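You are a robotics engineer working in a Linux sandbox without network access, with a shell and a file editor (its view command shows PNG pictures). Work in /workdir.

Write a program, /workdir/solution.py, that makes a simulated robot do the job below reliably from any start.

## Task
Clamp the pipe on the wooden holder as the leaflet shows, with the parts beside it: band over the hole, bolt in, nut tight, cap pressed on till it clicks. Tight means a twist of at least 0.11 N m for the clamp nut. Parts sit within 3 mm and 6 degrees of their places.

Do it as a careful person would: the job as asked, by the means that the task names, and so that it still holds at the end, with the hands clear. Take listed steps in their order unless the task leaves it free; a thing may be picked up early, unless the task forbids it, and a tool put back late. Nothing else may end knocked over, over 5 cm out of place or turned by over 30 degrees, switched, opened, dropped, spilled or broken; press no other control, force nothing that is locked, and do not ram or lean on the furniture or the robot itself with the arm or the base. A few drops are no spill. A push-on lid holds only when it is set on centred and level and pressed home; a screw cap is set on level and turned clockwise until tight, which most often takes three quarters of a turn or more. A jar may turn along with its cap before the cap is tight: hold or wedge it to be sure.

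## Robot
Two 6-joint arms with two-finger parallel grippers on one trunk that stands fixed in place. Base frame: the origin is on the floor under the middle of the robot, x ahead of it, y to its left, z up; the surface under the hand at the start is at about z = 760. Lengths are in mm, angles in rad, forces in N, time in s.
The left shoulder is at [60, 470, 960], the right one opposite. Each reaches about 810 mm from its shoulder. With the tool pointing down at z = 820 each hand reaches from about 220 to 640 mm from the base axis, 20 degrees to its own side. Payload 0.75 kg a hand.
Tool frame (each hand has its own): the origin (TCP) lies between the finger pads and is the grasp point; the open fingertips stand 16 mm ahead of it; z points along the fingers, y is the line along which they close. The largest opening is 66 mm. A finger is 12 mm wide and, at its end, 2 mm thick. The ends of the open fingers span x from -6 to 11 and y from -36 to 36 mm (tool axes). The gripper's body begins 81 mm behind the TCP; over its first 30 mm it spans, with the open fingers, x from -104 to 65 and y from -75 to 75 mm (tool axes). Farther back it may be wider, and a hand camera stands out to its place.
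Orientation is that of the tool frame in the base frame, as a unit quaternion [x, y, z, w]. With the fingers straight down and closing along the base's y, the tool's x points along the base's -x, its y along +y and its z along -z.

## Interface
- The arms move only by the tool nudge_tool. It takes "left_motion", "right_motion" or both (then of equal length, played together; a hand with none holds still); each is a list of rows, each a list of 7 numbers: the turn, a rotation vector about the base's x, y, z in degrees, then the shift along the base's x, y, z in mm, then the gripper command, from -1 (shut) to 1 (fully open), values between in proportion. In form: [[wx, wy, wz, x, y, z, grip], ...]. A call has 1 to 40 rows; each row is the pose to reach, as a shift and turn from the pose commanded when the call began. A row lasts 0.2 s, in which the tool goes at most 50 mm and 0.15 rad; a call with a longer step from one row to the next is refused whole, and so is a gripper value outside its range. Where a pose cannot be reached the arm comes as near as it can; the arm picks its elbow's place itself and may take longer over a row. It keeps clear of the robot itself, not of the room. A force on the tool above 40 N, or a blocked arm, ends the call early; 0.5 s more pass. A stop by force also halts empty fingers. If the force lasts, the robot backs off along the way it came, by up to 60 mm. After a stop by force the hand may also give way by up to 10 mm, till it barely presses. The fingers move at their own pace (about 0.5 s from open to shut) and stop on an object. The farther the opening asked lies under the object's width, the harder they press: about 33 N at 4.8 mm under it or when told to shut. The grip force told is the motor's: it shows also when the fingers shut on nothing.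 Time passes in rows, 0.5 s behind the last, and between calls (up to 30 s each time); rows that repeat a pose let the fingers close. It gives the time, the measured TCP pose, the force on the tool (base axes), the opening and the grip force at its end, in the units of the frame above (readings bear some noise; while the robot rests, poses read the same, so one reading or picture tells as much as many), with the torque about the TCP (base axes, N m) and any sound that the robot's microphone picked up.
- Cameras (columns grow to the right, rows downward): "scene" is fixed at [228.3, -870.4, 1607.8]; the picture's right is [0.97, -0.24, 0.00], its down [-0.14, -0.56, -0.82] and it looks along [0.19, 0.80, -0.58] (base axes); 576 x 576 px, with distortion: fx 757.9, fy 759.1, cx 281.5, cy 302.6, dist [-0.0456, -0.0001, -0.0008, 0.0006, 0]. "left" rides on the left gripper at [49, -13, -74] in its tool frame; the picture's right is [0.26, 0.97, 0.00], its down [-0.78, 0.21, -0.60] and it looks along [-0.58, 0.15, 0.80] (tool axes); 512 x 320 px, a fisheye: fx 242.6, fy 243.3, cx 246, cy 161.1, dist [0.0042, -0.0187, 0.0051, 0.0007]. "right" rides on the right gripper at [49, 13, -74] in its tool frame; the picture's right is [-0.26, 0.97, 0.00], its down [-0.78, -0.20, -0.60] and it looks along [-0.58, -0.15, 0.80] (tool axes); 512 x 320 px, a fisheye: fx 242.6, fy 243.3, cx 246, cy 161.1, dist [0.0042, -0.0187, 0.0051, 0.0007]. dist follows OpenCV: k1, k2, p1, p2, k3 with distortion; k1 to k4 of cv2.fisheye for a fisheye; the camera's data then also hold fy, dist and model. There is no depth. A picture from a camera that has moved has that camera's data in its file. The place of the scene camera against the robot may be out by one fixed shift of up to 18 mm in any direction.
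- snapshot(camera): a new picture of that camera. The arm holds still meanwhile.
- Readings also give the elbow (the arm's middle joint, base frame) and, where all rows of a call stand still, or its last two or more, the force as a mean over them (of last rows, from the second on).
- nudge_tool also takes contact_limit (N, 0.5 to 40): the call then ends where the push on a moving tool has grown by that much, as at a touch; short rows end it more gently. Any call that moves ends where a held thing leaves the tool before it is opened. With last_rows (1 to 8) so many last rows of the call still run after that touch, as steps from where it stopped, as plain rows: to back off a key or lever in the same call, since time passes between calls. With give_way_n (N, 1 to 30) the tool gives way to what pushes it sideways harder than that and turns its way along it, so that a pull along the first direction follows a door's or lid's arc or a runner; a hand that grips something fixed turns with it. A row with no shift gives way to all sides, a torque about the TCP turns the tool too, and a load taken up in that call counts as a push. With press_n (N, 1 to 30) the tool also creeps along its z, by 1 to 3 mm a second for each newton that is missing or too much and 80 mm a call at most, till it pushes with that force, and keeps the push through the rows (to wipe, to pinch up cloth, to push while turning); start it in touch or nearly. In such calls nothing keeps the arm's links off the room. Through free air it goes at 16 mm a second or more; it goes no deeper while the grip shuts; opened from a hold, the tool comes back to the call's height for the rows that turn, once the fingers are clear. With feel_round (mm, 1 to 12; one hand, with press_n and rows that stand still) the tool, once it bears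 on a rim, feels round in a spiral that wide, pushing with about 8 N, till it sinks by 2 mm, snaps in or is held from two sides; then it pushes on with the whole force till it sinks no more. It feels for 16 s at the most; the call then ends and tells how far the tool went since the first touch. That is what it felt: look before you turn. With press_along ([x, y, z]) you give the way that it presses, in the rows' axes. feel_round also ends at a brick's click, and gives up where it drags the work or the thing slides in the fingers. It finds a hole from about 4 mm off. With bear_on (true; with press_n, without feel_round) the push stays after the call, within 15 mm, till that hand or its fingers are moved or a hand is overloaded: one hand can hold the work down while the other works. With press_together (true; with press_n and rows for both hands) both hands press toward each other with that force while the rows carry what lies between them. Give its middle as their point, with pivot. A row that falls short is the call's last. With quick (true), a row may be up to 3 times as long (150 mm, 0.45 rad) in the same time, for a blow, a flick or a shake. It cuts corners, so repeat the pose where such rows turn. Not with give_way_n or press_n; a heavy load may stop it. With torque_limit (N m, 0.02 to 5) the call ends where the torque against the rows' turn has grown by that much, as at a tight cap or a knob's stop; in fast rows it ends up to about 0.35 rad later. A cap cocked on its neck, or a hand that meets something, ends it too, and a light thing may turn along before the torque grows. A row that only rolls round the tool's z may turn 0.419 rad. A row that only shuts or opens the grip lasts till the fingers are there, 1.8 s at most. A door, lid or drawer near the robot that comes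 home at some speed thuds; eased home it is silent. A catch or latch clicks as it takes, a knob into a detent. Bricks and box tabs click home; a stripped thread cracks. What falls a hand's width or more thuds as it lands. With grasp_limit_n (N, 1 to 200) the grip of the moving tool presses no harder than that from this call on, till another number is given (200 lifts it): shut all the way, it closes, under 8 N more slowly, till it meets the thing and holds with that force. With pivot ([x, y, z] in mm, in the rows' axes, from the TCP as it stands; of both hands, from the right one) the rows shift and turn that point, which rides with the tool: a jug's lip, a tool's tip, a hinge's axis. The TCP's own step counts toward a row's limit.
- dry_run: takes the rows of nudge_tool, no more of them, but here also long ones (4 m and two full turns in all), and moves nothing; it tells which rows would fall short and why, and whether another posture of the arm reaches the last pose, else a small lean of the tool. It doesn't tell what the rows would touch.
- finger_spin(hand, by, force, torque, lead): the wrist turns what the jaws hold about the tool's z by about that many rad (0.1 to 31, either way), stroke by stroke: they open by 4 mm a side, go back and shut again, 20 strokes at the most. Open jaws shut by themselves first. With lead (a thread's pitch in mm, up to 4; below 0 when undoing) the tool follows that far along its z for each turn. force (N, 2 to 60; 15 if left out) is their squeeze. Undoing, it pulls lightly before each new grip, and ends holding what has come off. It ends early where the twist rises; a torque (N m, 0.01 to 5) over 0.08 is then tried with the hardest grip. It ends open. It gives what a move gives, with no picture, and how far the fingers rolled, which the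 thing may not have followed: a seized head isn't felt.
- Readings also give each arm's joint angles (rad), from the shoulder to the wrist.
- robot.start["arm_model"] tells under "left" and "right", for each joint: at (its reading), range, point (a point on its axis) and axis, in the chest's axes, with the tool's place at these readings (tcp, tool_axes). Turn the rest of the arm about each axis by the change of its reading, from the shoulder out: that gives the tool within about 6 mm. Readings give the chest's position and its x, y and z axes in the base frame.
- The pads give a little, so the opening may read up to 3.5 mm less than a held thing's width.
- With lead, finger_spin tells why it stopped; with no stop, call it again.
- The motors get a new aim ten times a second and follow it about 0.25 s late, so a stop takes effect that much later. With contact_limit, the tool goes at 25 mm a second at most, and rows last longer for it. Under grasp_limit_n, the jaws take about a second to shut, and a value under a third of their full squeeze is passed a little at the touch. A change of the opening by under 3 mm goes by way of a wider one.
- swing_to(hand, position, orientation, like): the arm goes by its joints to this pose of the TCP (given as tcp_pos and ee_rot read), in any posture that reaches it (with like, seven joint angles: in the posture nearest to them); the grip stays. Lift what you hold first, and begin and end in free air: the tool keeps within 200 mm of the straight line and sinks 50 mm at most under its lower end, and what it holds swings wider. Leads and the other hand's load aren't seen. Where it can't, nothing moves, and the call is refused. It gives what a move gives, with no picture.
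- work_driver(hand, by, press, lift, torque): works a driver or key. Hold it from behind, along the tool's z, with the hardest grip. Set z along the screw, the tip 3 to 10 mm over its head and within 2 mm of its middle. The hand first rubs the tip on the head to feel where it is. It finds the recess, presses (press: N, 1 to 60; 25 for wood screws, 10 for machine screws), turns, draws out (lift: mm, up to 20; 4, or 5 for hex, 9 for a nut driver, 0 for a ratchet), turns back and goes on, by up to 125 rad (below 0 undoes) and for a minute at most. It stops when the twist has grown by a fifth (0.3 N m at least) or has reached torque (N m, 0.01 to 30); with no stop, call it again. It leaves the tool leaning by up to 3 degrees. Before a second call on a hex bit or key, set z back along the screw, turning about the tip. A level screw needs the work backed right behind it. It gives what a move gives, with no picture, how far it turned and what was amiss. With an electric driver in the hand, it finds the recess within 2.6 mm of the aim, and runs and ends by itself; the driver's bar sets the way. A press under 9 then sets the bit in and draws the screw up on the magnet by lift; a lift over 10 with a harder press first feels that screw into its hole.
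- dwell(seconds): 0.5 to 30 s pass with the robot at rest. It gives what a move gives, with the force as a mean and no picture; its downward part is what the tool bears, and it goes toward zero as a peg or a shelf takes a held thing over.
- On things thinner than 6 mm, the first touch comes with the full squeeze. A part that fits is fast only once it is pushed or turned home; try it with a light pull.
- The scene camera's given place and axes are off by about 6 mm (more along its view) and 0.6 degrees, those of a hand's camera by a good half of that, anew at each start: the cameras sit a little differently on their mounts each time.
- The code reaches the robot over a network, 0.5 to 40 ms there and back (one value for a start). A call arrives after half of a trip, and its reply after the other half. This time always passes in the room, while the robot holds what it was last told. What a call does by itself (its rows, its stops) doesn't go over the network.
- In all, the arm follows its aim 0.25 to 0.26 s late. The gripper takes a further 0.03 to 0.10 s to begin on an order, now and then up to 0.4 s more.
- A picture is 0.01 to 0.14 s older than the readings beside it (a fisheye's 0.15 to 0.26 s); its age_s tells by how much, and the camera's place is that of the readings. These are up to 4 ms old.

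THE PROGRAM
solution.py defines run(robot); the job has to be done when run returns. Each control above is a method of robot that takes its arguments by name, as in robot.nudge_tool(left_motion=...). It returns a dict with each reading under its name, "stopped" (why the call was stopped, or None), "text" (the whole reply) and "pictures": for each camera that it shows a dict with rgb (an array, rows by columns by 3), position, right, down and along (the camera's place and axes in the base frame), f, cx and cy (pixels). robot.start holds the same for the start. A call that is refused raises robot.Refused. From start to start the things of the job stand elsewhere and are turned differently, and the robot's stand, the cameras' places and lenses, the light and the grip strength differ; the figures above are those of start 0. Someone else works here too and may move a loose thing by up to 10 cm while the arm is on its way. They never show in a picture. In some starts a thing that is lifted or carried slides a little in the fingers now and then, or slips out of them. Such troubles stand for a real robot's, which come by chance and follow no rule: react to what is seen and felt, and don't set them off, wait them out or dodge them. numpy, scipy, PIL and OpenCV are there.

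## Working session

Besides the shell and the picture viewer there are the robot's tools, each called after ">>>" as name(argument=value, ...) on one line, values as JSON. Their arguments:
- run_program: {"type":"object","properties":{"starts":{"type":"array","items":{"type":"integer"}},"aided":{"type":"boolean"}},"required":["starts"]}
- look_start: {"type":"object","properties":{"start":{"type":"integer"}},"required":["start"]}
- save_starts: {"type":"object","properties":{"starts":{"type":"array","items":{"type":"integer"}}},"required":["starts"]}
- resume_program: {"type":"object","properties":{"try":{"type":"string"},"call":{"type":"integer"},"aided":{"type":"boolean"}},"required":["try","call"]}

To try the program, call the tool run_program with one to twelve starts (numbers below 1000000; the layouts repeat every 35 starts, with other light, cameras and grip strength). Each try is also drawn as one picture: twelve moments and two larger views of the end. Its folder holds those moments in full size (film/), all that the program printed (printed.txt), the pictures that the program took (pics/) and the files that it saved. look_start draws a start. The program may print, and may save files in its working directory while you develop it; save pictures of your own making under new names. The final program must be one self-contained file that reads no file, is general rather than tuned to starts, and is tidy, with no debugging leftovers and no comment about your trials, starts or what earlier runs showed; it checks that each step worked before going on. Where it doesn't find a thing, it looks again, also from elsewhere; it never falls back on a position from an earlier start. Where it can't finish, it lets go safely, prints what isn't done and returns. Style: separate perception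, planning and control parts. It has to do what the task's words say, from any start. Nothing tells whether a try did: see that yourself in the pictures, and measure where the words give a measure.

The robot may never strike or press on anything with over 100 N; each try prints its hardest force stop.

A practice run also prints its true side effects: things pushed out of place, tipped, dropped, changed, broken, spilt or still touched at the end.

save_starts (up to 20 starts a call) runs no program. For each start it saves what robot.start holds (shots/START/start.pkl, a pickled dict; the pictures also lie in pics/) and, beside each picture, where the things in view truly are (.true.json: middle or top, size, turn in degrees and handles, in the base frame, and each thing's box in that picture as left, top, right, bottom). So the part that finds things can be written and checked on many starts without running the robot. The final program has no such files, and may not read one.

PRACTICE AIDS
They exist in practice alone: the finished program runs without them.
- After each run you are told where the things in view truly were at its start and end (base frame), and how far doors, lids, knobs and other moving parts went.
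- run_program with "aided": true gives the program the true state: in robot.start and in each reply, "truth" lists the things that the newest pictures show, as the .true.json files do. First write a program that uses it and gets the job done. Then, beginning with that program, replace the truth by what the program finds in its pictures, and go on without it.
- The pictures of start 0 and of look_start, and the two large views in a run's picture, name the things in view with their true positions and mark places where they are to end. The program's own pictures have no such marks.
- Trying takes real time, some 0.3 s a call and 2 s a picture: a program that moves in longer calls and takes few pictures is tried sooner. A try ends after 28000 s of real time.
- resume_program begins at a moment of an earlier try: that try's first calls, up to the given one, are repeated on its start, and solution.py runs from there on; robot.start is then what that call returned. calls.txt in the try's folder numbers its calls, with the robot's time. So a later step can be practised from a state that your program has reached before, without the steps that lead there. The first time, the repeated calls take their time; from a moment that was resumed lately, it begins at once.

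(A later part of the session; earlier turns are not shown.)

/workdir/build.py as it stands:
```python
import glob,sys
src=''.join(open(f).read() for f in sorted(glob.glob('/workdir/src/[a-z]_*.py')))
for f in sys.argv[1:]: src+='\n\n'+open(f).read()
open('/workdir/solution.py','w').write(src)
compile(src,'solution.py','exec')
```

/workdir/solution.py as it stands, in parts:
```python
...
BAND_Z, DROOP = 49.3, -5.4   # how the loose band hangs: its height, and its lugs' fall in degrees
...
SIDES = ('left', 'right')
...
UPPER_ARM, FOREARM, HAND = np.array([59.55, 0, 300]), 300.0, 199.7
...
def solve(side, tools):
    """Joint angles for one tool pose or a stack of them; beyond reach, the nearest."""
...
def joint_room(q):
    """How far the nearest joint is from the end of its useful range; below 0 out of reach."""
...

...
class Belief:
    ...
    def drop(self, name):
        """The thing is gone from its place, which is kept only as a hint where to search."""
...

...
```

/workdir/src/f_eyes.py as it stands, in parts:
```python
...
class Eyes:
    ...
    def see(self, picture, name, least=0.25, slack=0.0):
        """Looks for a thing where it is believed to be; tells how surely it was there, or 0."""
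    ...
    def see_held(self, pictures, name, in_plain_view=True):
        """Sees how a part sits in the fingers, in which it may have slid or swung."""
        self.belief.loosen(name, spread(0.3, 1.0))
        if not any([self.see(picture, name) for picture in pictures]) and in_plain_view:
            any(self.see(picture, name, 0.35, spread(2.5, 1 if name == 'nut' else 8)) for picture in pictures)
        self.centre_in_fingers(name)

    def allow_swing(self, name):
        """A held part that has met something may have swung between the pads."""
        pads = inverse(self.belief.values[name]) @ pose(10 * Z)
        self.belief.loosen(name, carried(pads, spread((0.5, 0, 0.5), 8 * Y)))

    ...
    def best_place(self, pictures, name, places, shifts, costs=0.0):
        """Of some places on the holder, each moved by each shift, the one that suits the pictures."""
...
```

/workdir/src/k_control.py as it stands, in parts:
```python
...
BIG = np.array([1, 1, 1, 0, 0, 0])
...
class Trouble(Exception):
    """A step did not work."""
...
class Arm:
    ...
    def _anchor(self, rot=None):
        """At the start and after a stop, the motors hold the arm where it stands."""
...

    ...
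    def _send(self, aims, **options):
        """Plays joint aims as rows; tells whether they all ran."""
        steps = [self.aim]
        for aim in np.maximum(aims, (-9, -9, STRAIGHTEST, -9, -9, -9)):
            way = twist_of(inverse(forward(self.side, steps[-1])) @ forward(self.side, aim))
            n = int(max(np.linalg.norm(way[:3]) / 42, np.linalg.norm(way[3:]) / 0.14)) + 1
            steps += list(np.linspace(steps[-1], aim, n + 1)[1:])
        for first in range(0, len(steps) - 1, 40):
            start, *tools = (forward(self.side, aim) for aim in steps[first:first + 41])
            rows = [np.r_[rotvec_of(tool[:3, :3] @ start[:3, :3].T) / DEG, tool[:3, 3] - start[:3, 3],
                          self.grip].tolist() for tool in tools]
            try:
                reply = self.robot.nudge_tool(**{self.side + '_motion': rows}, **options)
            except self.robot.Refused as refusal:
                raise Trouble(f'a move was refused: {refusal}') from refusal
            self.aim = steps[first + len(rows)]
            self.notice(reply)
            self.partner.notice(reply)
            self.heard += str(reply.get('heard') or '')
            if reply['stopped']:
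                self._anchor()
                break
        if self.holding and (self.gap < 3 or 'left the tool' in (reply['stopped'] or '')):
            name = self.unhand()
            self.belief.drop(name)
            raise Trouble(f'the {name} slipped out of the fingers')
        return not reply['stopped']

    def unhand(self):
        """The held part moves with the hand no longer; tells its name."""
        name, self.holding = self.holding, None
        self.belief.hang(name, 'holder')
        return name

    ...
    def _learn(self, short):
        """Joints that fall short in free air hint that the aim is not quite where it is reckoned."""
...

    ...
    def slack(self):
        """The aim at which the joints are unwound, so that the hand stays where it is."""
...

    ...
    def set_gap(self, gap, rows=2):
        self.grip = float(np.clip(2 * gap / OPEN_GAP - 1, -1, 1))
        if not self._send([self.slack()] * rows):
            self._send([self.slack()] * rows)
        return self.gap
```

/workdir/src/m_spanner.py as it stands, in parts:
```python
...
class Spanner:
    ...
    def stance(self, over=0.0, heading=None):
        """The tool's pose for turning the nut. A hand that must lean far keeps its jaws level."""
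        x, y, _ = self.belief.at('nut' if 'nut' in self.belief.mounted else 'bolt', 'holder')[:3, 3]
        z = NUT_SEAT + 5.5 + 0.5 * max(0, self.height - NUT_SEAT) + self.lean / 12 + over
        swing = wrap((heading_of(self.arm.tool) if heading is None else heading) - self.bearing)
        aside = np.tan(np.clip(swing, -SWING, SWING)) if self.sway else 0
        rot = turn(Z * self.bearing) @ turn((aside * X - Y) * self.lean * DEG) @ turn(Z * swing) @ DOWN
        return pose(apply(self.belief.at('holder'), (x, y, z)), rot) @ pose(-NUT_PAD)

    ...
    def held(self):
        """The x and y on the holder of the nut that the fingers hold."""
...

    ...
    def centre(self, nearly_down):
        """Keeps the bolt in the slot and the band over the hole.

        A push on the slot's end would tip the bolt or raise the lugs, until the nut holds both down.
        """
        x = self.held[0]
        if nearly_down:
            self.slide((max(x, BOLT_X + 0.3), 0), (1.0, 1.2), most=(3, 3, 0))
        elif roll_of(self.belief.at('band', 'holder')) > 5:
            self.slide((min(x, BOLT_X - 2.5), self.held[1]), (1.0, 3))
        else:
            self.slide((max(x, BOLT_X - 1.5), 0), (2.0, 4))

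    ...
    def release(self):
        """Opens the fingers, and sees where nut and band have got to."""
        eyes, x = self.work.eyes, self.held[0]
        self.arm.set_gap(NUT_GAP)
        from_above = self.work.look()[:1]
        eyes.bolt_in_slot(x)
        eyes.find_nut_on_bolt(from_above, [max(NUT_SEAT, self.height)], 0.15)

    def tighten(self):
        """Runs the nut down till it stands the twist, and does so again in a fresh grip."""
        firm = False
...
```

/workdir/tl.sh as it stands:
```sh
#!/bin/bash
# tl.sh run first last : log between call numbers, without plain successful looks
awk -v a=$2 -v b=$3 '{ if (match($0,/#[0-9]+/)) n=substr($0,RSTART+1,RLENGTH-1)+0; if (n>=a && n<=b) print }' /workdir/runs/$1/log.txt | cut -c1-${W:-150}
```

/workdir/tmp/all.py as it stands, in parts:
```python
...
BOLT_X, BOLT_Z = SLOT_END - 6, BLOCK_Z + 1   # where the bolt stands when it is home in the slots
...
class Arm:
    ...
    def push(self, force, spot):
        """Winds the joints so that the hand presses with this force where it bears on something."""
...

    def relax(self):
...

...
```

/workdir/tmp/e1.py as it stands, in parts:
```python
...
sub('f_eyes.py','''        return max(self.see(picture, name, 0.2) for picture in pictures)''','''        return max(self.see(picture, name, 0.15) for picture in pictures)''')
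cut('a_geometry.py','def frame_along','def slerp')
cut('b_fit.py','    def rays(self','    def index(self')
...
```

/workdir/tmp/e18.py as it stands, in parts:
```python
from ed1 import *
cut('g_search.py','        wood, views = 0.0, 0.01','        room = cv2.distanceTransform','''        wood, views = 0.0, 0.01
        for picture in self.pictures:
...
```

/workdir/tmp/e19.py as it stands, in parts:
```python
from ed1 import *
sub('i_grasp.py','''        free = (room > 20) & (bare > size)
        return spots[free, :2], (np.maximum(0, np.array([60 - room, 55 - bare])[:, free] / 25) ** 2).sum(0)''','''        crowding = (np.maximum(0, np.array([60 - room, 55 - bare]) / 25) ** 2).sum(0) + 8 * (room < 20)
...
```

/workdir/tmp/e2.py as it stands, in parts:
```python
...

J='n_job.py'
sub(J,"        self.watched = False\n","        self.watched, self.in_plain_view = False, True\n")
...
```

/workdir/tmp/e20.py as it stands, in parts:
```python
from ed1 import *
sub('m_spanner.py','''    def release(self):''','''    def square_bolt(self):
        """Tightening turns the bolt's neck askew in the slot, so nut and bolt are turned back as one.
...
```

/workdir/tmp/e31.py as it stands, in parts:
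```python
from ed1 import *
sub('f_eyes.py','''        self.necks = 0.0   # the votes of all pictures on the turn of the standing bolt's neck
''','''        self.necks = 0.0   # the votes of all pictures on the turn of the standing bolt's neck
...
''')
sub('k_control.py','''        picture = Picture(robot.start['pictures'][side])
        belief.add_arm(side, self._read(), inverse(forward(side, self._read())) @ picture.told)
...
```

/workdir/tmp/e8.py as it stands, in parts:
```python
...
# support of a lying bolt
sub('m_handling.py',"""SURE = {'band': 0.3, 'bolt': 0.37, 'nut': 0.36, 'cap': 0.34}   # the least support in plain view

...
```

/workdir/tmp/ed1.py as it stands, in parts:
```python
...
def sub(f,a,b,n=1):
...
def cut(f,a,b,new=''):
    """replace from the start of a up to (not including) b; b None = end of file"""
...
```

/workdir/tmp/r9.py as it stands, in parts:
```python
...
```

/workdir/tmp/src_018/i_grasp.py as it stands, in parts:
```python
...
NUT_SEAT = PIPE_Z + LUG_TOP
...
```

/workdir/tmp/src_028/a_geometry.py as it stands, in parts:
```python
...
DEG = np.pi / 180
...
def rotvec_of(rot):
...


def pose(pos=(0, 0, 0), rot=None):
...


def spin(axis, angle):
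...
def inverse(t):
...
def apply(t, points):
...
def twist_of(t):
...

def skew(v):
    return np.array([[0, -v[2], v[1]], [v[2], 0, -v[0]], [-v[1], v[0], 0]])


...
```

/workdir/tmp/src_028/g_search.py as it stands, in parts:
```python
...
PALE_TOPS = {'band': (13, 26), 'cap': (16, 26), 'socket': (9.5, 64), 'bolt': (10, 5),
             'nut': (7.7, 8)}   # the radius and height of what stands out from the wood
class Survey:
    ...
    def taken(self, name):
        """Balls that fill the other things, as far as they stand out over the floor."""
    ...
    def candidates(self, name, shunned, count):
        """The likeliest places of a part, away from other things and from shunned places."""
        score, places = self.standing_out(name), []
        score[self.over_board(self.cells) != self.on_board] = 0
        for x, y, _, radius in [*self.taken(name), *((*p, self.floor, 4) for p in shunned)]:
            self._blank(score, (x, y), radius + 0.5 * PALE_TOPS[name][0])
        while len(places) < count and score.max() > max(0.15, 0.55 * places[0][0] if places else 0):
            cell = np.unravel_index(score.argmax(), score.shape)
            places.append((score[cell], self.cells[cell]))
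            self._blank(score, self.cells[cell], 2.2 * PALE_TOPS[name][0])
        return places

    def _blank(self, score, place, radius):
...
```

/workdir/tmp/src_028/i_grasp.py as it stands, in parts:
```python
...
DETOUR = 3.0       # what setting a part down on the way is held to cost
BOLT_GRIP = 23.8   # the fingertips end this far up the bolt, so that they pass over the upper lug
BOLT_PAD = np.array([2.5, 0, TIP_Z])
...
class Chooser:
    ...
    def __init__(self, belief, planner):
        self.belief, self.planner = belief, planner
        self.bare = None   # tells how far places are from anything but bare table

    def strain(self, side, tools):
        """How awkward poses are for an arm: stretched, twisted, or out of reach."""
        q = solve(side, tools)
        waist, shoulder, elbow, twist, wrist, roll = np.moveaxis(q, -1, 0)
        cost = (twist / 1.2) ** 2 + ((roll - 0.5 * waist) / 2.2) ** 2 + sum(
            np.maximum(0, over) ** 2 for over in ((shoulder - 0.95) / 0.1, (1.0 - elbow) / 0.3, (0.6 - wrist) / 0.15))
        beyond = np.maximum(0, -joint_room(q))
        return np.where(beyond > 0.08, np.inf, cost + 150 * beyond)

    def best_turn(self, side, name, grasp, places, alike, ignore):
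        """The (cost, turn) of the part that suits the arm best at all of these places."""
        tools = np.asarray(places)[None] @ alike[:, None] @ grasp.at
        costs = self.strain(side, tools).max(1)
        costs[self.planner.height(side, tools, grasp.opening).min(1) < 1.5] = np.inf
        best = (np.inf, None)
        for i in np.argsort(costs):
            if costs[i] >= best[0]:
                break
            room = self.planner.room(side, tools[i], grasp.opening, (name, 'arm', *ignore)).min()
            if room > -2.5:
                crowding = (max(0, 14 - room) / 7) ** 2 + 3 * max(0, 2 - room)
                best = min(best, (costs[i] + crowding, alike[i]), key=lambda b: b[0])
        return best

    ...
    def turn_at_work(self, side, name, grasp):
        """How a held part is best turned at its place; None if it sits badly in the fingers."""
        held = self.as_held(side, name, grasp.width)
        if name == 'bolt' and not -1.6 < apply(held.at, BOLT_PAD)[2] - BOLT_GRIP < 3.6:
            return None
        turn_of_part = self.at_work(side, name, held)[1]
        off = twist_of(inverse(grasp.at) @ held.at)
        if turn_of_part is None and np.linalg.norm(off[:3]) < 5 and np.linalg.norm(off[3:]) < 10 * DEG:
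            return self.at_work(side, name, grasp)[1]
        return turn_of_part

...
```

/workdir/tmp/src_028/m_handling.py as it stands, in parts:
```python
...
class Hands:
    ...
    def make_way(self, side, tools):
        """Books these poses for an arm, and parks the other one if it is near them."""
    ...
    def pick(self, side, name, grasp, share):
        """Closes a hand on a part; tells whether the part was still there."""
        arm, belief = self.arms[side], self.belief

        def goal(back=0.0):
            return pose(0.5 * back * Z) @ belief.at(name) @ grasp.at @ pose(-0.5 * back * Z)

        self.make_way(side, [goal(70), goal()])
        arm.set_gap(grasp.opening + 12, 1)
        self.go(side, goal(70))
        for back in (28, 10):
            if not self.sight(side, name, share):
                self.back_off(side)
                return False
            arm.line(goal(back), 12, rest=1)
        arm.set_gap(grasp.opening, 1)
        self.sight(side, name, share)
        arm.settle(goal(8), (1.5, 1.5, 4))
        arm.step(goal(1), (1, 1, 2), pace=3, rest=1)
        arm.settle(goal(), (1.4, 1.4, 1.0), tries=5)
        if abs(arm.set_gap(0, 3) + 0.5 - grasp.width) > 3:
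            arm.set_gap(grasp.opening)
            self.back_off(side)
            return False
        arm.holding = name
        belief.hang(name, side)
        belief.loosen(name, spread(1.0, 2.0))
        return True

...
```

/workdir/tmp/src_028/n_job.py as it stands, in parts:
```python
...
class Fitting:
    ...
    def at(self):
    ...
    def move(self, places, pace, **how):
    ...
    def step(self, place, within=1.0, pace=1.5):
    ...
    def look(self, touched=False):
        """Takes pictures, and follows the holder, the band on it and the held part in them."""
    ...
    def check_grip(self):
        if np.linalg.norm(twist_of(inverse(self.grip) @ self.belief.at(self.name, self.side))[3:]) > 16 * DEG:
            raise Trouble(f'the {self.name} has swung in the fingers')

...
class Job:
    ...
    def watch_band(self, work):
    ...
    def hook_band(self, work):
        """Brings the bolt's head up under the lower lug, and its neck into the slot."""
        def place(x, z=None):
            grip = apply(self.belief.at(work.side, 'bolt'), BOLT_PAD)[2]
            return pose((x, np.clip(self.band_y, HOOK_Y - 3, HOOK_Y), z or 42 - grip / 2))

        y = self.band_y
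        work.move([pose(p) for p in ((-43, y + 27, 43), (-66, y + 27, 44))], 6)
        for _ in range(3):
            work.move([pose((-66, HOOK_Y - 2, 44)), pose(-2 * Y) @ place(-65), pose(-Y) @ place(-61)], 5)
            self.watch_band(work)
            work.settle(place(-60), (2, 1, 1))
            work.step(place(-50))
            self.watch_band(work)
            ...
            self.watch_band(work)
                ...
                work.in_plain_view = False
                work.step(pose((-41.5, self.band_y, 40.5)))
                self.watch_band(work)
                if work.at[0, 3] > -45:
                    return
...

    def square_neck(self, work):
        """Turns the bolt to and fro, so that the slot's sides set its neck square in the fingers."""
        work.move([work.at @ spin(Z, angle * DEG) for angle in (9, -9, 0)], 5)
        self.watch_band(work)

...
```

```bash
cd /workdir && ./py tmp/r9.py 030_start148 348 378 | cut -c1-150; grep -n "#3[4-7][0-9] nudge" runs/030_start148/log.txt | cut -c1-220; grep -h "nudge_tool:" runs/02[89]_*/log.txt runs/030_start14[0-79]/log.txt 2>/dev/null | sed 's/#[0-9]*//; s/[0-9.]\+/N/g' | cut -c1-150 | sort | uniq -c | sort -rn | head -20
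```

```text
349 l 10 cmd [ -0.9   1.4  28.7 -18.1 -66.3   1.7] g1.0 dp [-17.4 -66.6   1. ] dq [  66.  124. -190.   91.    7.  529.] F [-0.9, 6.8, 0.3] gap 65.8
351 l 20 cmd [  3.5  -2.3 -30.2 237.2 266.6   4.1] g1.0 dp [235.2 259.6   2.9] dq [ -832.   -63.    87.  -246.    23. -1244.] F [6.9, -4.7, -1.7] gap 
353 l 21 cmd [  -9.9   -7.1   13.5 -111.3 -146.2  -71.8] g1.0 dp [-110.4 -142.3  -66.3] dq [ 457.   -1.  272.   87. -463.  658.] F [1.7, -0.3, 3.4] ga
355 l 10 cmd [ -2.1   0.8  39.7  -6.2 -34.5   3.1] g1.0 dp [ -8.  -30.8   0. ] dq [ 84.  48. -82. -31.  42. 801.] F [-4.6, 6.2, 1.0] gap 65.8
357 l 20 cmd [  4.   -1.8 -80.   32.8  49.7  -4.1] g1.0 dp [33.4 43.1  1.1] dq [ -166.   -24.    38.    50.   -12. -1601.] F [0.5, -1.5, 1.8] gap 65.8
359 l 1 cmd [-0.5 -0.9 -0.6  1.7 -4.   6.4] g0.1 dp [-0.1 -0.4  0. ] dq [ 0.  0.  0.  2. -2. -3.] F [0.4, -0.4, -1.6] gap 35.2
360 l 24 cmd [ 34.7 -34.3 -84.9 -53.5 -41.    6.7] g0.1 dp [-49.9 -43.   11.7] dq [  536.   -21.   233. -1211.   -14.   -58.] F [0.8, -1.0, 4.0] gap 3
362 l 5 cmd [ -0.6   0.1   0.1  15.9  -3.7 -35.1] g0.1 dp [-0.2  0.3 -3.6] dq [ 0. 11.  0. -7. -5.  4.] F [-1.6, 3.0, 2.4] gap 35.2
364 l 6 cmd [  0.1   0.2  -0.    5.8   0.3 -16.6] g0.1 dp [-1.4 -1.5  0.9] dq [ 4. -4.  0. -2.  0.  1.] F [-0.5, -1.1, 3.7] gap 35.2
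365 l 2 cmd [  0.1  -0.7  -1.1 -22.4  -1.   52.6] g-0.3 dp [-19.3   3.1  45.7] dq [  68. -148.   -2.  171.  115. -176.] F [-0.1, -1.1, -3.6] gap 23.0
367 l 15 cmd [  3.5   6.9   2.7  10.8  24.1 -63.4] g-0.3 dp [  7.7  18.4 -56.6] dq [ -93.  127.   26.    4. -141.   16.] F [0.0, -1.8, 3.8] gap 23.0
368 l 15 cmd [ -3.6   0.1  -4.3  -0.4 -11.5   2.5] g-0.3 dp [  0.5 -11.8   2. ] dq [-10. -19.  23. -98. -82.  43.] F [0.1, -1.5, 3.1] gap 23.0
369 l 11 cmd [ 1.4 -2.9  2.9 14.1 -9.   4.5] g-0.3 dp [11.9 -2.3  2.3] dq [ -2.  38. -53.  17.  75.  -8.] F [-1.7, 4.8, 3.3] gap 23.0
370 l 12 cmd [-0.4  1.  -1.3 -7.6  6.9 -2.5] g-0.3 dp [-6.   1.  -0.5] dq [  9. -17.  27. -20. -28.  21.] F [-0.5, -2.5, 2.5] gap 23.0
371 l 13 cmd [-1.2  0.4 -1.3 -2.   1.6 -0.8] g-0.3 dp [-0.7  1.6  0.6] dq [ -9. -18.  26. -35. -35.  24.] F [0.0, -1.7, 2.8] gap 23.0
372 l 10 cmd [ 1.5 -1.8  2.7  9.6 -8.2  3. ] g-0.3 dp [ 7.3 -3.  -1.3] dq [  3.  42. -54.  40.  68. -26.] F [-3.1, 5.0, 2.8] gap 23.0
373 l 11 cmd [-0.3  1.1 -1.3 -7.1  6.5 -2.1] g-0.3 dp [-6.1  1.2  1. ] dq [  7. -22.  29. -19. -30.  21.] F [-0.7, -1.7, 3.9] gap 23.0
374 l 22 cmd [ -1.1   1.5  -1.6  -2.4   3.6 -10.5] g-0.3 dp [-2.7  4.  -5.8] dq [-14.  -9.  33. -35. -54.  21.] F [-1.1, -0.8, 1.9] gap 23.0
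375 l 11 cmd [ 1.6 -2.2  2.9 11.9 -9.3  2.1] g-0.3 dp [ 8.1 -4.5  3. ] dq [  7.  35. -59.  52.  79. -33.] F [-2.5, 4.5, 1.9] gap 23.0
376 l 13 cmd [-0.6  1.7 -1.6 -9.5  7.6 -2.2] g-0.3 dp [-6.3  1.5  0.3] dq [  4. -26.  32. -16. -40.   3.] F [0.0, -2.7, 3.5] gap 23.0
377 l 15 cmd [-1.4  0.9 -1.6 -3.   2.1 -1.6] g-0.3 dp [-3.2  2.8 -0.9] dq [-12. -23.  36. -36. -51.  23.] F [-1.2, -0.7, 2.1] gap 23.0
378 l 12 cmd [ 1.9 -2.5  3.2 12.6 -9.5  3.4] g-0.3 dp [ 9.7 -5.1  0.4] dq [ 10.  52. -70.  49.  91. -23.] F [-3.9, 4.8, 0.3] gap 23.0
291:  #362 nudge_tool: left hand out of reach, approached as far as the arm can: row 1 (row 1: the arm would meet the robot's body; short by 6.0 mm and 0.0 rad)
293:  #364 nudge_tool: left hand out of reach, approached as far as the arm can: row 4 (row 4: the arm would meet the robot's body; short by 7.0 mm and 0.0 rad)
296:  #374 nudge_tool: left hand out of reach, approached as far as the arm can: row 21 (row 21: the arm would meet the robot's body; short by 5.0 mm and 0.0 rad)
298:  #375 nudge_tool: left hand out of reach, approached as far as the arm can: row 11 (row 11: the arm would meet the robot's body; short by 3.0 mm and 0.0 rad)
     20    nudge_tool: stopped in row N (left hand): the torque grew by the amount asked; the commanded pose is now the measured one
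     16    nudge_tool: heard: snap
      4    nudge_tool: stopped in row N (right hand): the torque grew by the amount asked; the commanded pose is now the measured one
      3    nudge_tool: stopped in row N (left hand): the held thing left the tool; the commanded pose is now the measured one
      2    nudge_tool: stopped in row N (right hand): the force on the tool passed its limit at N N (the readings are from after the stop); the commanded pose
      1    nudge_tool: stopped in row N (right hand): the held thing left the tool; the commanded pose is now the measured one
```

```bash
cd /workdir/tmp && cat > e32.py <<'EOF'
from ed1 import *
# retune for the gauged fingertips
sub('i_grasp.py','BOLT_GRIP = 23.8 ','BOLT_GRIP = 24.3 ')
sub('i_grasp.py','not -1.6 < apply(held.at, BOLT_PAD)[2] - BOLT_GRIP < 3.6','not -2 < apply(held.at, BOLT_PAD)[2] - BOLT_GRIP < 2.5')
sub('n_job.py','z or 42 - grip / 2','z or 42.4 - grip / 2')
sub('m_spanner.py','z = NUT_SEAT + 5.5 +','z = NUT_SEAT + 5.9 +')
# swing
sub('f_eyes.py','''        if not any([self.see(picture, name) for picture in pictures]) and in_plain_view:
            any(''','''        if not any([self.see(picture, name) for picture in pictures]) and in_plain_view:
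            if name == 'bolt':
                self.follow_swing(pictures, name)
            any(''')
sub('f_eyes.py','''    def allow_swing(self, name):''','''    def follow_swing(self, pictures, name):
        """Finds a held part that has swung far between the pads."""
        tool, grip = self.belief.at(self.belief.parents[name], 'holder'), self.belief.values[name]
        angles, pads = np.arange(-80, 81, 5), pose(13 * Z)
        places = [tool @ pads @ spin(Y, angle * DEG) @ inverse(pads) @ grip for angle in angles]
        shifts = np.array(list(itertools.product(range(-3, 4), [0], range(-3, 4)))) @ tool[:3, :3].T
        found = inverse(tool) @ self.best_place(pictures, name, places, shifts, 0.3 * (np.abs(angles[:, None]) > 10))
        if angle_between(found, grip) > 12 * DEG:
            self.belief.values[name] = found

    def allow_swing(self, name):''')
sub('a_geometry.py','''def skew(v):''','''def angle_between(a, b):
    return np.linalg.norm(rotvec_of(a[:3, :3].T @ b[:3, :3]))


def skew(v):''')
sub('n_job.py','''np.linalg.norm(twist_of(inverse(self.grip) @ self.belief.at(self.name, self.side))[3:]) > 16 * DEG''','''angle_between(self.grip, self.belief.at(self.name, self.side)) > 16 * DEG''')
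sub('n_job.py','''        work.look()
        if self.band_roll < DROOP - 10:
            raise Trouble('the band has fallen off the block')
''','''        work.look()
        if work.in_plain_view:
            work.check_grip()
        if self.band_roll < DROOP - 10:
            raise Trouble('the band has fallen off the block')
''')
# trunk, and holds that keep missing
sub('i_grasp.py','''        self.bare = None   # tells how far places are from anything but bare table
''','''        self.bare = None   # tells how far places are from anything but bare table
        self.tried = {side: [] for side in SIDES}   # the holds tried since a part was last taken
''')
cut('i_grasp.py','    def strain(self, side, tools):','    def best_turn(','''    def strain(self, side, tools):
        """How awkward poses are for an arm: stretched, twisted, close to the chest, or out of reach."""
        q = solve(side, tools)
        waist, shoulder, elbow, twist, wrist, roll = np.moveaxis(q, -1, 0)
        x, y, z, _ = np.moveaxis(tools @ (0, 0, -HAND, 1), -1, 0)
        cramped = np.interp(z, (890, 980), (160, 235)) - np.hypot(x, 0.8 * y)
        cost = (twist / 1.2) ** 2 + ((roll - 0.5 * waist) / 2.2) ** 2 + sum(
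            np.maximum(0, over) ** 2
            for over in ((shoulder - 0.95) / 0.1, (1.0 - elbow) / 0.3, (0.6 - wrist) / 0.15, cramped / 7))
        beyond = np.maximum(0, -joint_room(q))
        return np.where(beyond > 0.08, np.inf, cost + 150 * beyond + self.stubbornness(side, tools))

    def stubbornness(self, side, tools):
        """What it costs to try once more a hold that has missed again and again."""
        misses = sum(np.linalg.norm((tools - tool) @ (0, 0, -60, 1), axis=-1) < 25 for tool in self.tried[side])
        return 4 * np.maximum(0, misses - 1)

''')
sub('m_handling.py','''        self.make_way(side, [goal(70), goal()])
''','''        self.chooser.tried[side].append(goal())
        self.make_way(side, [goal(70), goal()])
''')
sub('m_handling.py','''        arm.holding = name
''','''        self.chooser.tried[side].clear()
        arm.holding = name
''')
sub('i_grasp.py','the holds tried since a part was last taken','the holds that each hand has tried since it last got a part')
# shunned places
sub('g_search.py','''        for x, y, _, radius in [*self.taken(name), *((*p, self.floor, 4) for p in shunned)]:
            self._blank(score, (x, y), radius + 0.5 * PALE_TOPS[name][0])
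''','''        for x, y, _, radius in self.taken(name):
            self._blank(score, (x, y), radius + 0.5 * PALE_TOPS[name][0])
        for place in shunned:
            times = np.sum(np.linalg.norm(shunned - place, axis=1) < 30)
            self._blank(score, place, (4 if times == 1 else 16) + 0.5 * PALE_TOPS[name][0])
''')
# a row that falls short ends the call
cut('k_control.py',"            if reply['stopped']:\n                self._anchor()","    def unhand(",'''            ran = not reply['stopped'] and 'out of reach' not in reply['text']
            if not ran:
                self._anchor()
                break
        if self.holding and (self.gap < 3 or 'left the tool' in (reply['stopped'] or '')):
            name = self.unhand()
            self.belief.drop(name)
            raise Trouble(f'the {name} slipped out of the fingers')
        return ran

''')
sub('k_control.py','''        if not self._send([self.slack()] * rows):
            self._send([self.slack()] * rows)
        return self.gap
''','''        if self._send([self.slack()] * rows) or self._send([self.slack()] * rows):
            drift = BIG * (self.q - self.target)
            self._learn(np.clip(-2 * drift, -0.012, 0.012) * (np.abs(drift) > 0.0035))
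        return self.gap
''')
EOF
python3 e32.py; cd ..; python3 build.py hooks.py; python3 lint.py | grep -v "unknown attribute"; cp tmp/solution_028_good.py solution.py; W=140 ./tl.sh 030_start147 185 215 | grep -v "r bolt\|r band"
```

```text
unused globals ['run']
unused methods []
unused attrs []
lines 2897 longest 119
  #185 line l (-0.3 0.7 -0.2)(-0.5 0.3 0.2) F(9 -10 -4) tip(-64.6 -12.9 66.3)
  #186 line l (-0.4 -0.0 0.2)(-0.3 -0.0 0.2) F(-8 11 1) tip(-59.7 -41.6 53.8)
  #187 l band ok 0.35 n58 d0.6/1 (0.1 -38.9 49.4) r-5.8 y-0 E(1.5 -1.1 -0.2) T t5 y0
  #187 l bolt ok 0.47 n37 d0.6/0 (-63.0 -40.8 30.7) t0 y-90 E(1.3 -0.2 -0.3) T t1 y-94 slip(1 -1 1 1 -0 0)
  #189 settle l True n1 q2 0.96 (-0.4 0.4 -0.5)(0.3 -0.1 0.4) F(-4 7 -1)
  #190 step l (-1.9 -0.6 1.8)(0.0 -2.4 0.8) F(2 -2 -0) tip(-50.0 -41.3 55.3)
  #191 l band ok 0.32 n77 d0.2/1 (0.0 -38.9 49.4) r-6.4 y0 E(1.4 -1.2 -0.4) T t5 y0
  #191 l bolt ok 0.51 n36 d0.5/0 (-51.2 -39.8 33.0) t3 y-89 E(1.3 -0.2 -0.1) T t3 y-93 slip(1 -1 1 1 -0 0)
  #193 step l (-3.0 -0.2 -4.1)(0.3 -2.6 0.7) F(2 -3 -6) tip(-50.1 -40.8 58.9)
  #194 l band ok 0.25 n87 d0.3/1 (-0.0 -37.5 49.3) r1.0 y0 E(1.3 -0.9 0.5) T t1 y0
  #194 l bolt ok 0.47 n36 d0.5/0 (-51.3 -39.2 36.5) t3 y-89 E(1.2 -0.6 -0.6) T t3 y-93 slip(1 -1 1 1 -0 0)
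  #196 step l (-6.0 -3.0 0.4)(-1.4 -1.2 0.0) F(-6 5 -1) tip(-45.6 -42.6 63.4)
  #197 l band ok 0.39 n86 d0.5/0 (-0.0 -41.0 49.2) r7.9 y0 E(0.4 -0.4 0.4) T t5 y0
  #197 l bolt ok 0.46 n35 d0.6/0 (-47.3 -41.6 41.1) t2 y-90 E(1.6 -0.6 0.1) T t2 y-94 slip(1 -1 1 1 -0 0)
  #199 line l (-0.1 -0.3 -1.5)(-0.2 0.1 0.1) F(10 -11 -2) tip(-64.3 -39.1 63.2)
  #200 l band ok 0.35 n64 d0.8/2 (0.1 -39.6 49.4) r-6.9 y-0 E(1.5 -0.9 -0.5) T t5 y0
  #200 l bolt ok 0.39 n38 d0.4/1 (-66.5 -37.6 40.3) t1 y-90 E(1.8 -0.1 -0.7) T t1 y-94 slip(1 -1 1 1 0 0)
  #202 line l (1.3 0.7 -0.1)(-0.3 0.2 0.1) F(-7 10 -1) tip(-57.9 -41.5 53.6)
  #203 l band ok 0.31 n60 d0.1/1 (-0.0 -39.4 49.3) r-5.8 y0 E(1.4 -0.7 -0.3) T t5 y0
  #203 l bolt ok 0.47 n38 d0.4/1 (-60.2 -40.2 30.8) t0 y-90 E(2.0 -0.5 -0.2) T t0 y-94 slip(1 -1 1 0 1 0)
  #205 step l (-2.6 -0.6 1.6)(-0.4 -1.6 0.6) F(-3 4 -1) tip(-50.8 -41.8 55.3)
  #206 l band ok 0.31 n73 d0.1/1 (-0.0 -39.5 49.3) r-6.0 y0 E(1.4 -0.8 -0.4) T t5 y0
  #206 l bolt ok 0.47 n37 d0.5/0 (-52.0 -40.5 32.6) t2 y-89 E(1.8 -0.7 -0.4) T t2 y-93 slip(1 -1 1 0 0 0)
  #208 step l (-1.4 -0.8 -0.8)(-0.9 -2.6 0.5) F(7 -9 -4) tip(-48.5 -42.1 62.3)
  #209 l band ok 0.36 n82 d0.4/0 (0.1 -40.3 49.4) r5.4 y-0 E(1.5 -0.6 -0.1) T t4 y0
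  #209 l bolt ok 0.47 n36 d0.7/0 (-49.9 -41.4 39.7) t3 y-90 E(1.6 -0.4 -0.4) T t3 y-93 slip(1 -1 1 0 -0 0)
  #211 step l (-6.4 -1.8 0.0)(-2.5 -2.1 -0.2) F(1 -3 -0) tip(-46.0 -44.2 63.1)
  #212 l band ok 0.40 n90 d0.5/1 (-0.1 -42.9 49.3) r6.2 y0 E(0.3 -0.3 -0.0) T t5 y0
  #212 l bolt ok 0.43 n35 d0.6/0 (-47.3 -43.7 40.6) t3 y-90 E(1.3 -0.4 -0.5) T t3 y-94 slip(1 -1 1 1 -0 0)
  #214 line l (0.2 -0.2 -0.3)(-0.2 -0.0 0.3) F(9 -11 -3) tip(-63.9 -39.1 64.2)
  #215 l band ok 0.38 n64 d0.5/2 (0.1 -40.2 49.4) r-6.5 y0 E(1.5 -0.5 -0.4) T t5 y0
  #215 l bolt ok 0.39 n38 d0.4/1 (-66.1 -37.5 41.5) t1 y-90 E(2.1 0.1 -0.5) T t0 y-94 slip(1 -1 1 1 0 0)
```

```bash
cd /workdir && W=130 ./tl.sh 030_start147 560 712 | grep -v " band \|holder\| settle \| roll 2 " | head -80
```

```text
  #560 roll 180 True q5 1.557 lag 10 M 0.09 gap 13.8 tip(-39.7 -0.2 61.6) F(-1 2 0)
  #562 l nut ok 0.28 n68 d1.6/1 (-38.8 -0.9 56.8) t1 y39 E(1.5 -1.2 -1.0) T t0 y-20
  #565 roll -120 True q5 -0.515 lag -13 M -0.13 gap 23.4 tip(-37.4 1.1 59.2) F(5 -4 -0)
  #571 set_gap l 13.2 f 32.7
CENTRE  #571 t1387
  #572 step l (-2.4 -1.3 -0.1)(-0.3 -0.7 -0.1) F(8 -10 3) tip(-34.7 -2.8 59.9)
  #573 step l (-2.9 -2.2 0.2)(-0.1 -0.9 0.1) F(-0 -0 0) tip(-34.7 -2.3 60.2)
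  #574 step l (-3.0 -2.6 0.0)(0.4 -1.4 -0.0) F(7 -9 -0) tip(-34.8 -1.8 60.0)
  #575 step l (-2.1 -1.3 -0.1)(1.0 -1.8 0.3) F(0 -1 -0) tip(-33.9 -0.1 59.9)
  #576 nudge_tool: stopped in row 9 (left hand): the torque grew by the amount asked; the commanded pose is now the measured one
  #576 roll 60 False q5 0.468 lag 0 M 0.05 gap 13.6 tip(-36.3 -1.2 59.9) F(-2 3 -0)
WRENCH  #576 t1402
  #581 l nut ok 0.16 n68 d0.2/3 (-36.8 -0.3 57.7) t0 y37 E(1.5 -0.6 -0.1) T t0 y-83
  #584 roll -60 True q5 -0.489 lag -6 M -0.04 gap 23.8 tip(-35.4 -1.9 60.9) F(5 -4 0)
  #588 set_gap l 13.2 f 33.3
WRENCH  #588 t1415
  #602 l nut ok 0.24 n68 d0.6/0 (-37.0 -1.0 57.1) t0 y20 E(1.3 -0.3 -0.8) T t0 y259
  #605 roll -60 True q5 -1.203 lag -11 M -0.08 gap 24.4 tip(-33.5 1.4 59.8) F(7 -7 -1)
  #609 set_gap l 13.7 f 33.0
CENTRE  #609 t1439
  #610 step l (-3.2 -1.0 -0.0)(0.1 -0.3 0.0) F(-1 2 -0) tip(-33.9 -0.4 59.8)
  #611 step l (-5.9 -2.0 -0.1)(0.5 -1.1 -0.1) F(6 -9 4) tip(-33.6 -0.5 59.7)
  #612 step l (-5.9 -3.1 0.1)(0.9 -1.9 -0.1) F(5 -6 1) tip(-33.6 -0.5 59.9)
  #613 step l (-5.9 -3.9 0.2)(-0.5 -0.4 -0.6) F(-3 -0 -1) tip(-33.6 -0.3 60.0)
  #614 nudge_tool: stopped in row 26 (left hand): the torque grew by the amount asked; the commanded pose is now the measured one
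  #614 roll 127 False q5 0.288 lag 0 M -0.10 gap 13.6 tip(-35.8 -2.1 60.3) F(-2 2 0)
WRENCH  #614 t1463
  #619 l nut ok 0.23 n68 d0.2/3 (-36.6 -0.8 57.3) t0 y53 E(1.7 -1.1 0.4) T t0 y171
  #628 set_gap l 13.5 f 33.4
WRENCH  #628 t1477
  #632 l nut ok 0.22 n68 d0.4/3 (-36.5 -0.8 57.4) t0 y53 E(1.8 -1.1 0.6) T t0 y171
TRUE_UP  #633 t1482
  #638 r bolt ok 0.32 n31 d0.3/0 (-36.5 0.2 37.8) t0 y-0 E(1.7 -0.2 -0.2) T t0 y-99
  #638 r nut ok 0.19 n68 d0.3/2 (-37.2 0.0 56.9) t0 y42 E(1.1 -0.3 0.1) T t0 y171
  #640 r bolt ok 0.34 n36 d0.2/0 (-36.9 0.3 37.9) t0 y0 E(1.4 -0.1 -0.1) T t0 y-99
  #640 r nut ok 0.35 n67 d0.6/2 (-36.4 0.0 56.7) t0 y28 E(1.9 -0.3 -0.2) T t0 y171
  #642 r bolt ok 0.24 n32 d0.1/0 (-36.8 0.4 38.0) t0 y-0 E(1.4 0.1 -0.0) T t0 y-99
  #642 r nut ok 0.18 n68 d0.3/1 (-37.2 0.6 57.1) t0 y-1 E(1.1 0.3 0.2) T t0 y171
  #642 review {'band': np.True_, 'bolt': np.True_, 'nut': np.False_}
Setback: the tight nut is not in its place.
FREE_HANDS  #642 t1503
TAKE_STOCK nut #643 t1508
  #645 r bolt ok 0.31 n32 d0.2/0 (-36.8 0.2 37.9) t0 y-0 E(1.5 -0.1 -0.1) T t0 y-99
  #645 r nut ok 0.21 n68 d0.6/4 (-36.8 0.1 56.6) t0 y-4 E(1.5 -0.2 -0.2) T t0 y171
  #647 r bolt ok 0.38 n30 d0.2/0 (-36.6 0.3 37.9) t0 y0 E(1.6 -0.0 -0.1) T t0 y-99
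  #647 r nut ok 0.33 n67 d0.6/2 (-36.1 0.1 56.5) t0 y28 E(2.2 -0.3 -0.3) T t0 y171
  #649 r bolt ok 0.25 n34 d0.4/1 (-37.6 0.3 38.3) t1 y-0 E(0.8 0.0 0.3) T t0 y-99
  #649 r nut ok 0.19 n68 d0.4/1 (-37.0 0.2 57.2) t0 y51 E(1.3 -0.1 0.4) T t0 y171
  #649 review {'band': np.True_, 'bolt': np.True_, 'nut': np.False_}
FIT_NUT  #649 t1521
REACH_FOR_NUT  #649 t1521
  #655 l nut ok 0.20 n68 d0.6/2 (-36.6 -0.7 57.2) t0 y52 E(1.6 -1.1 0.3) T t0 y171
  #666 set_gap l 13.2 f 33.3
  #667 roll -30 True q5 -0.237 lag -4 M -0.10 gap 13.2 tip(-33.0 -1.9 64.1) F(-8 10 -1)
  #669 l nut ok 0.20 n68 d0.2/4 (-36.7 0.2 57.0) t0 y24 E(1.6 -0.2 0.2) T t0 y202
TIGHTEN  #670 t1553
  #672 roll -60 True q5 -1.281 lag -5 M -0.07 gap 24.2 tip(-34.9 -1.0 59.7) F(4 -4 -1)
  #678 set_gap l 13.6 f 33.1
CENTRE  #678 t1559
  #679 step l (-2.3 -1.4 -0.2)(0.0 -0.3 0.1) F(5 -7 0) tip(-33.7 -0.7 60.5)
  #680 step l (-4.4 -2.8 -0.2)(0.4 -0.8 0.1) F(4 -7 1) tip(-33.5 -0.7 60.5)
  #681 step l (-5.2 -4.3 -0.2)(0.8 -1.3 0.2) F(3 -6 0) tip(-33.5 -0.8 60.5)
  #682 step l (-5.2 -4.3 -0.1)(-0.4 -0.1 -0.1) F(-4 1 0) tip(-33.6 -0.6 60.6)
  #683 nudge_tool: stopped in row 11 (left hand): the torque grew by the amount asked; the commanded pose is now the measured one
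  #683 roll 133 False q5 -0.717 lag 0 M -0.06 gap 13.6 tip(-34.2 -0.4 60.7) F(-4 5 -0)
WRENCH  #683 t1573
  #687 l nut ok 0.23 n60 d0.2/1 (-35.8 -0.9 56.8) t0 y51 E(1.5 -0.1 -0.0) T t0 y171
  #689 roll 60 True q5 0.370 lag 12 M 0.08 gap 24.7 tip(-35.1 -2.9 60.4) F(7 -8 1)
  #690 set_gap l 13.8 f 33.1
WRENCH  #690 t1580
  #694 l nut ok 0.20 n68 d0.5/2 (-36.0 -1.7 57.4) t0 y52 E(1.3 -0.1 0.6) T t0 y171
TRUE_UP  #695 t1585
  #697 roll -60 True q5 -0.627 lag -8 M -0.10 gap 23.8 tip(-32.4 -2.8 63.3) F(5 -6 0)
  #700 set_gap l 13.9 f 33.2
  #701 step l (-0.1 -0.2 0.5)(0.2 0.0 0.0) F(-4 6 -3) tip(-33.6 -1.0 61.2)
  #703 l nut ok 0.23 n60 d0.1/0 (-35.8 -1.0 56.9) t0 y50 E(1.5 -0.3 0.0) T t0 y171
  #709 r bolt ok 0.30 n31 d0.1/0 (-36.3 -1.1 37.9) t0 y-0 E(0.9 -0.4 -0.1) T t0 y-99
  #709 r nut ok 0.20 n68 d0.5/5 (-36.2 -1.3 56.7) t0 y-5 E(1.1 -0.7 -0.1) T t0 y171
  #711 r bolt ok 0.34 n29 d0.3/0 (-36.5 -1.0 38.0) t0 y0 E(0.8 -0.4 -0.0) T t0 y-99
  #711 r nut ok 0.35 n67 d0.7/3 (-36.1 -1.3 56.5) t0 y-3 E(1.1 -0.6 -0.3) T t0 y171
```

```bash
cd /workdir/tmp && cat > e33.py <<'EOF'
from ed1 import *
sub('m_spanner.py','''most=(3, 3, 0))
''','''most=(3, 3, 0))
            if self.held[0] < BOLT_X - 1.2:   # the bolt's neck binds in the slot
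                self.arm.push(6 * self.belief.at('holder')[:3, 0], apply(self.arm.tool, self.pivot))
                self.arm.relax()
''')
sub('n_job.py','''                work.step(pose((-41.5, self.band_y, 40.5)))
                self.watch_band(work)
''','''                inside = pose((-41.5, self.band_y, 40.5))
                work.step(inside)
                self.watch_band(work)
                if work.at[0, 3] <= -45:
                    self.square_neck(work, pose(1.5 * Y) @ inside)
''')
sub('n_job.py','''    def square_neck(self, work):
        """Turns the bolt to and fro, so that the slot's sides set its neck square in the fingers."""
        work.move([work.at @ spin(Z, angle * DEG) for angle in (9, -9, 0)], 5)
''','''    def square_neck(self, work, toward=None):
        """Turns the bolt to and fro, so that the slot's sides set its neck square in the fingers."""
        place = work.at if toward is None else toward
        work.move([place @ spin(Z, angle * DEG) for angle in (9, -9, 0)], 5, touching=toward is not None)
''')
EOF
python3 e33.py; cd ..; python3 build.py hooks.py; python3 lint.py | grep -v "unknown attribute"; cat drops.json; df -h /workdir | tail -1
```

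```text
unused globals ['run']
unused methods []
unused attrs []
lines 2904 longest 119
{}
/dev/vda        252G  4.7G   77G   6% /
```

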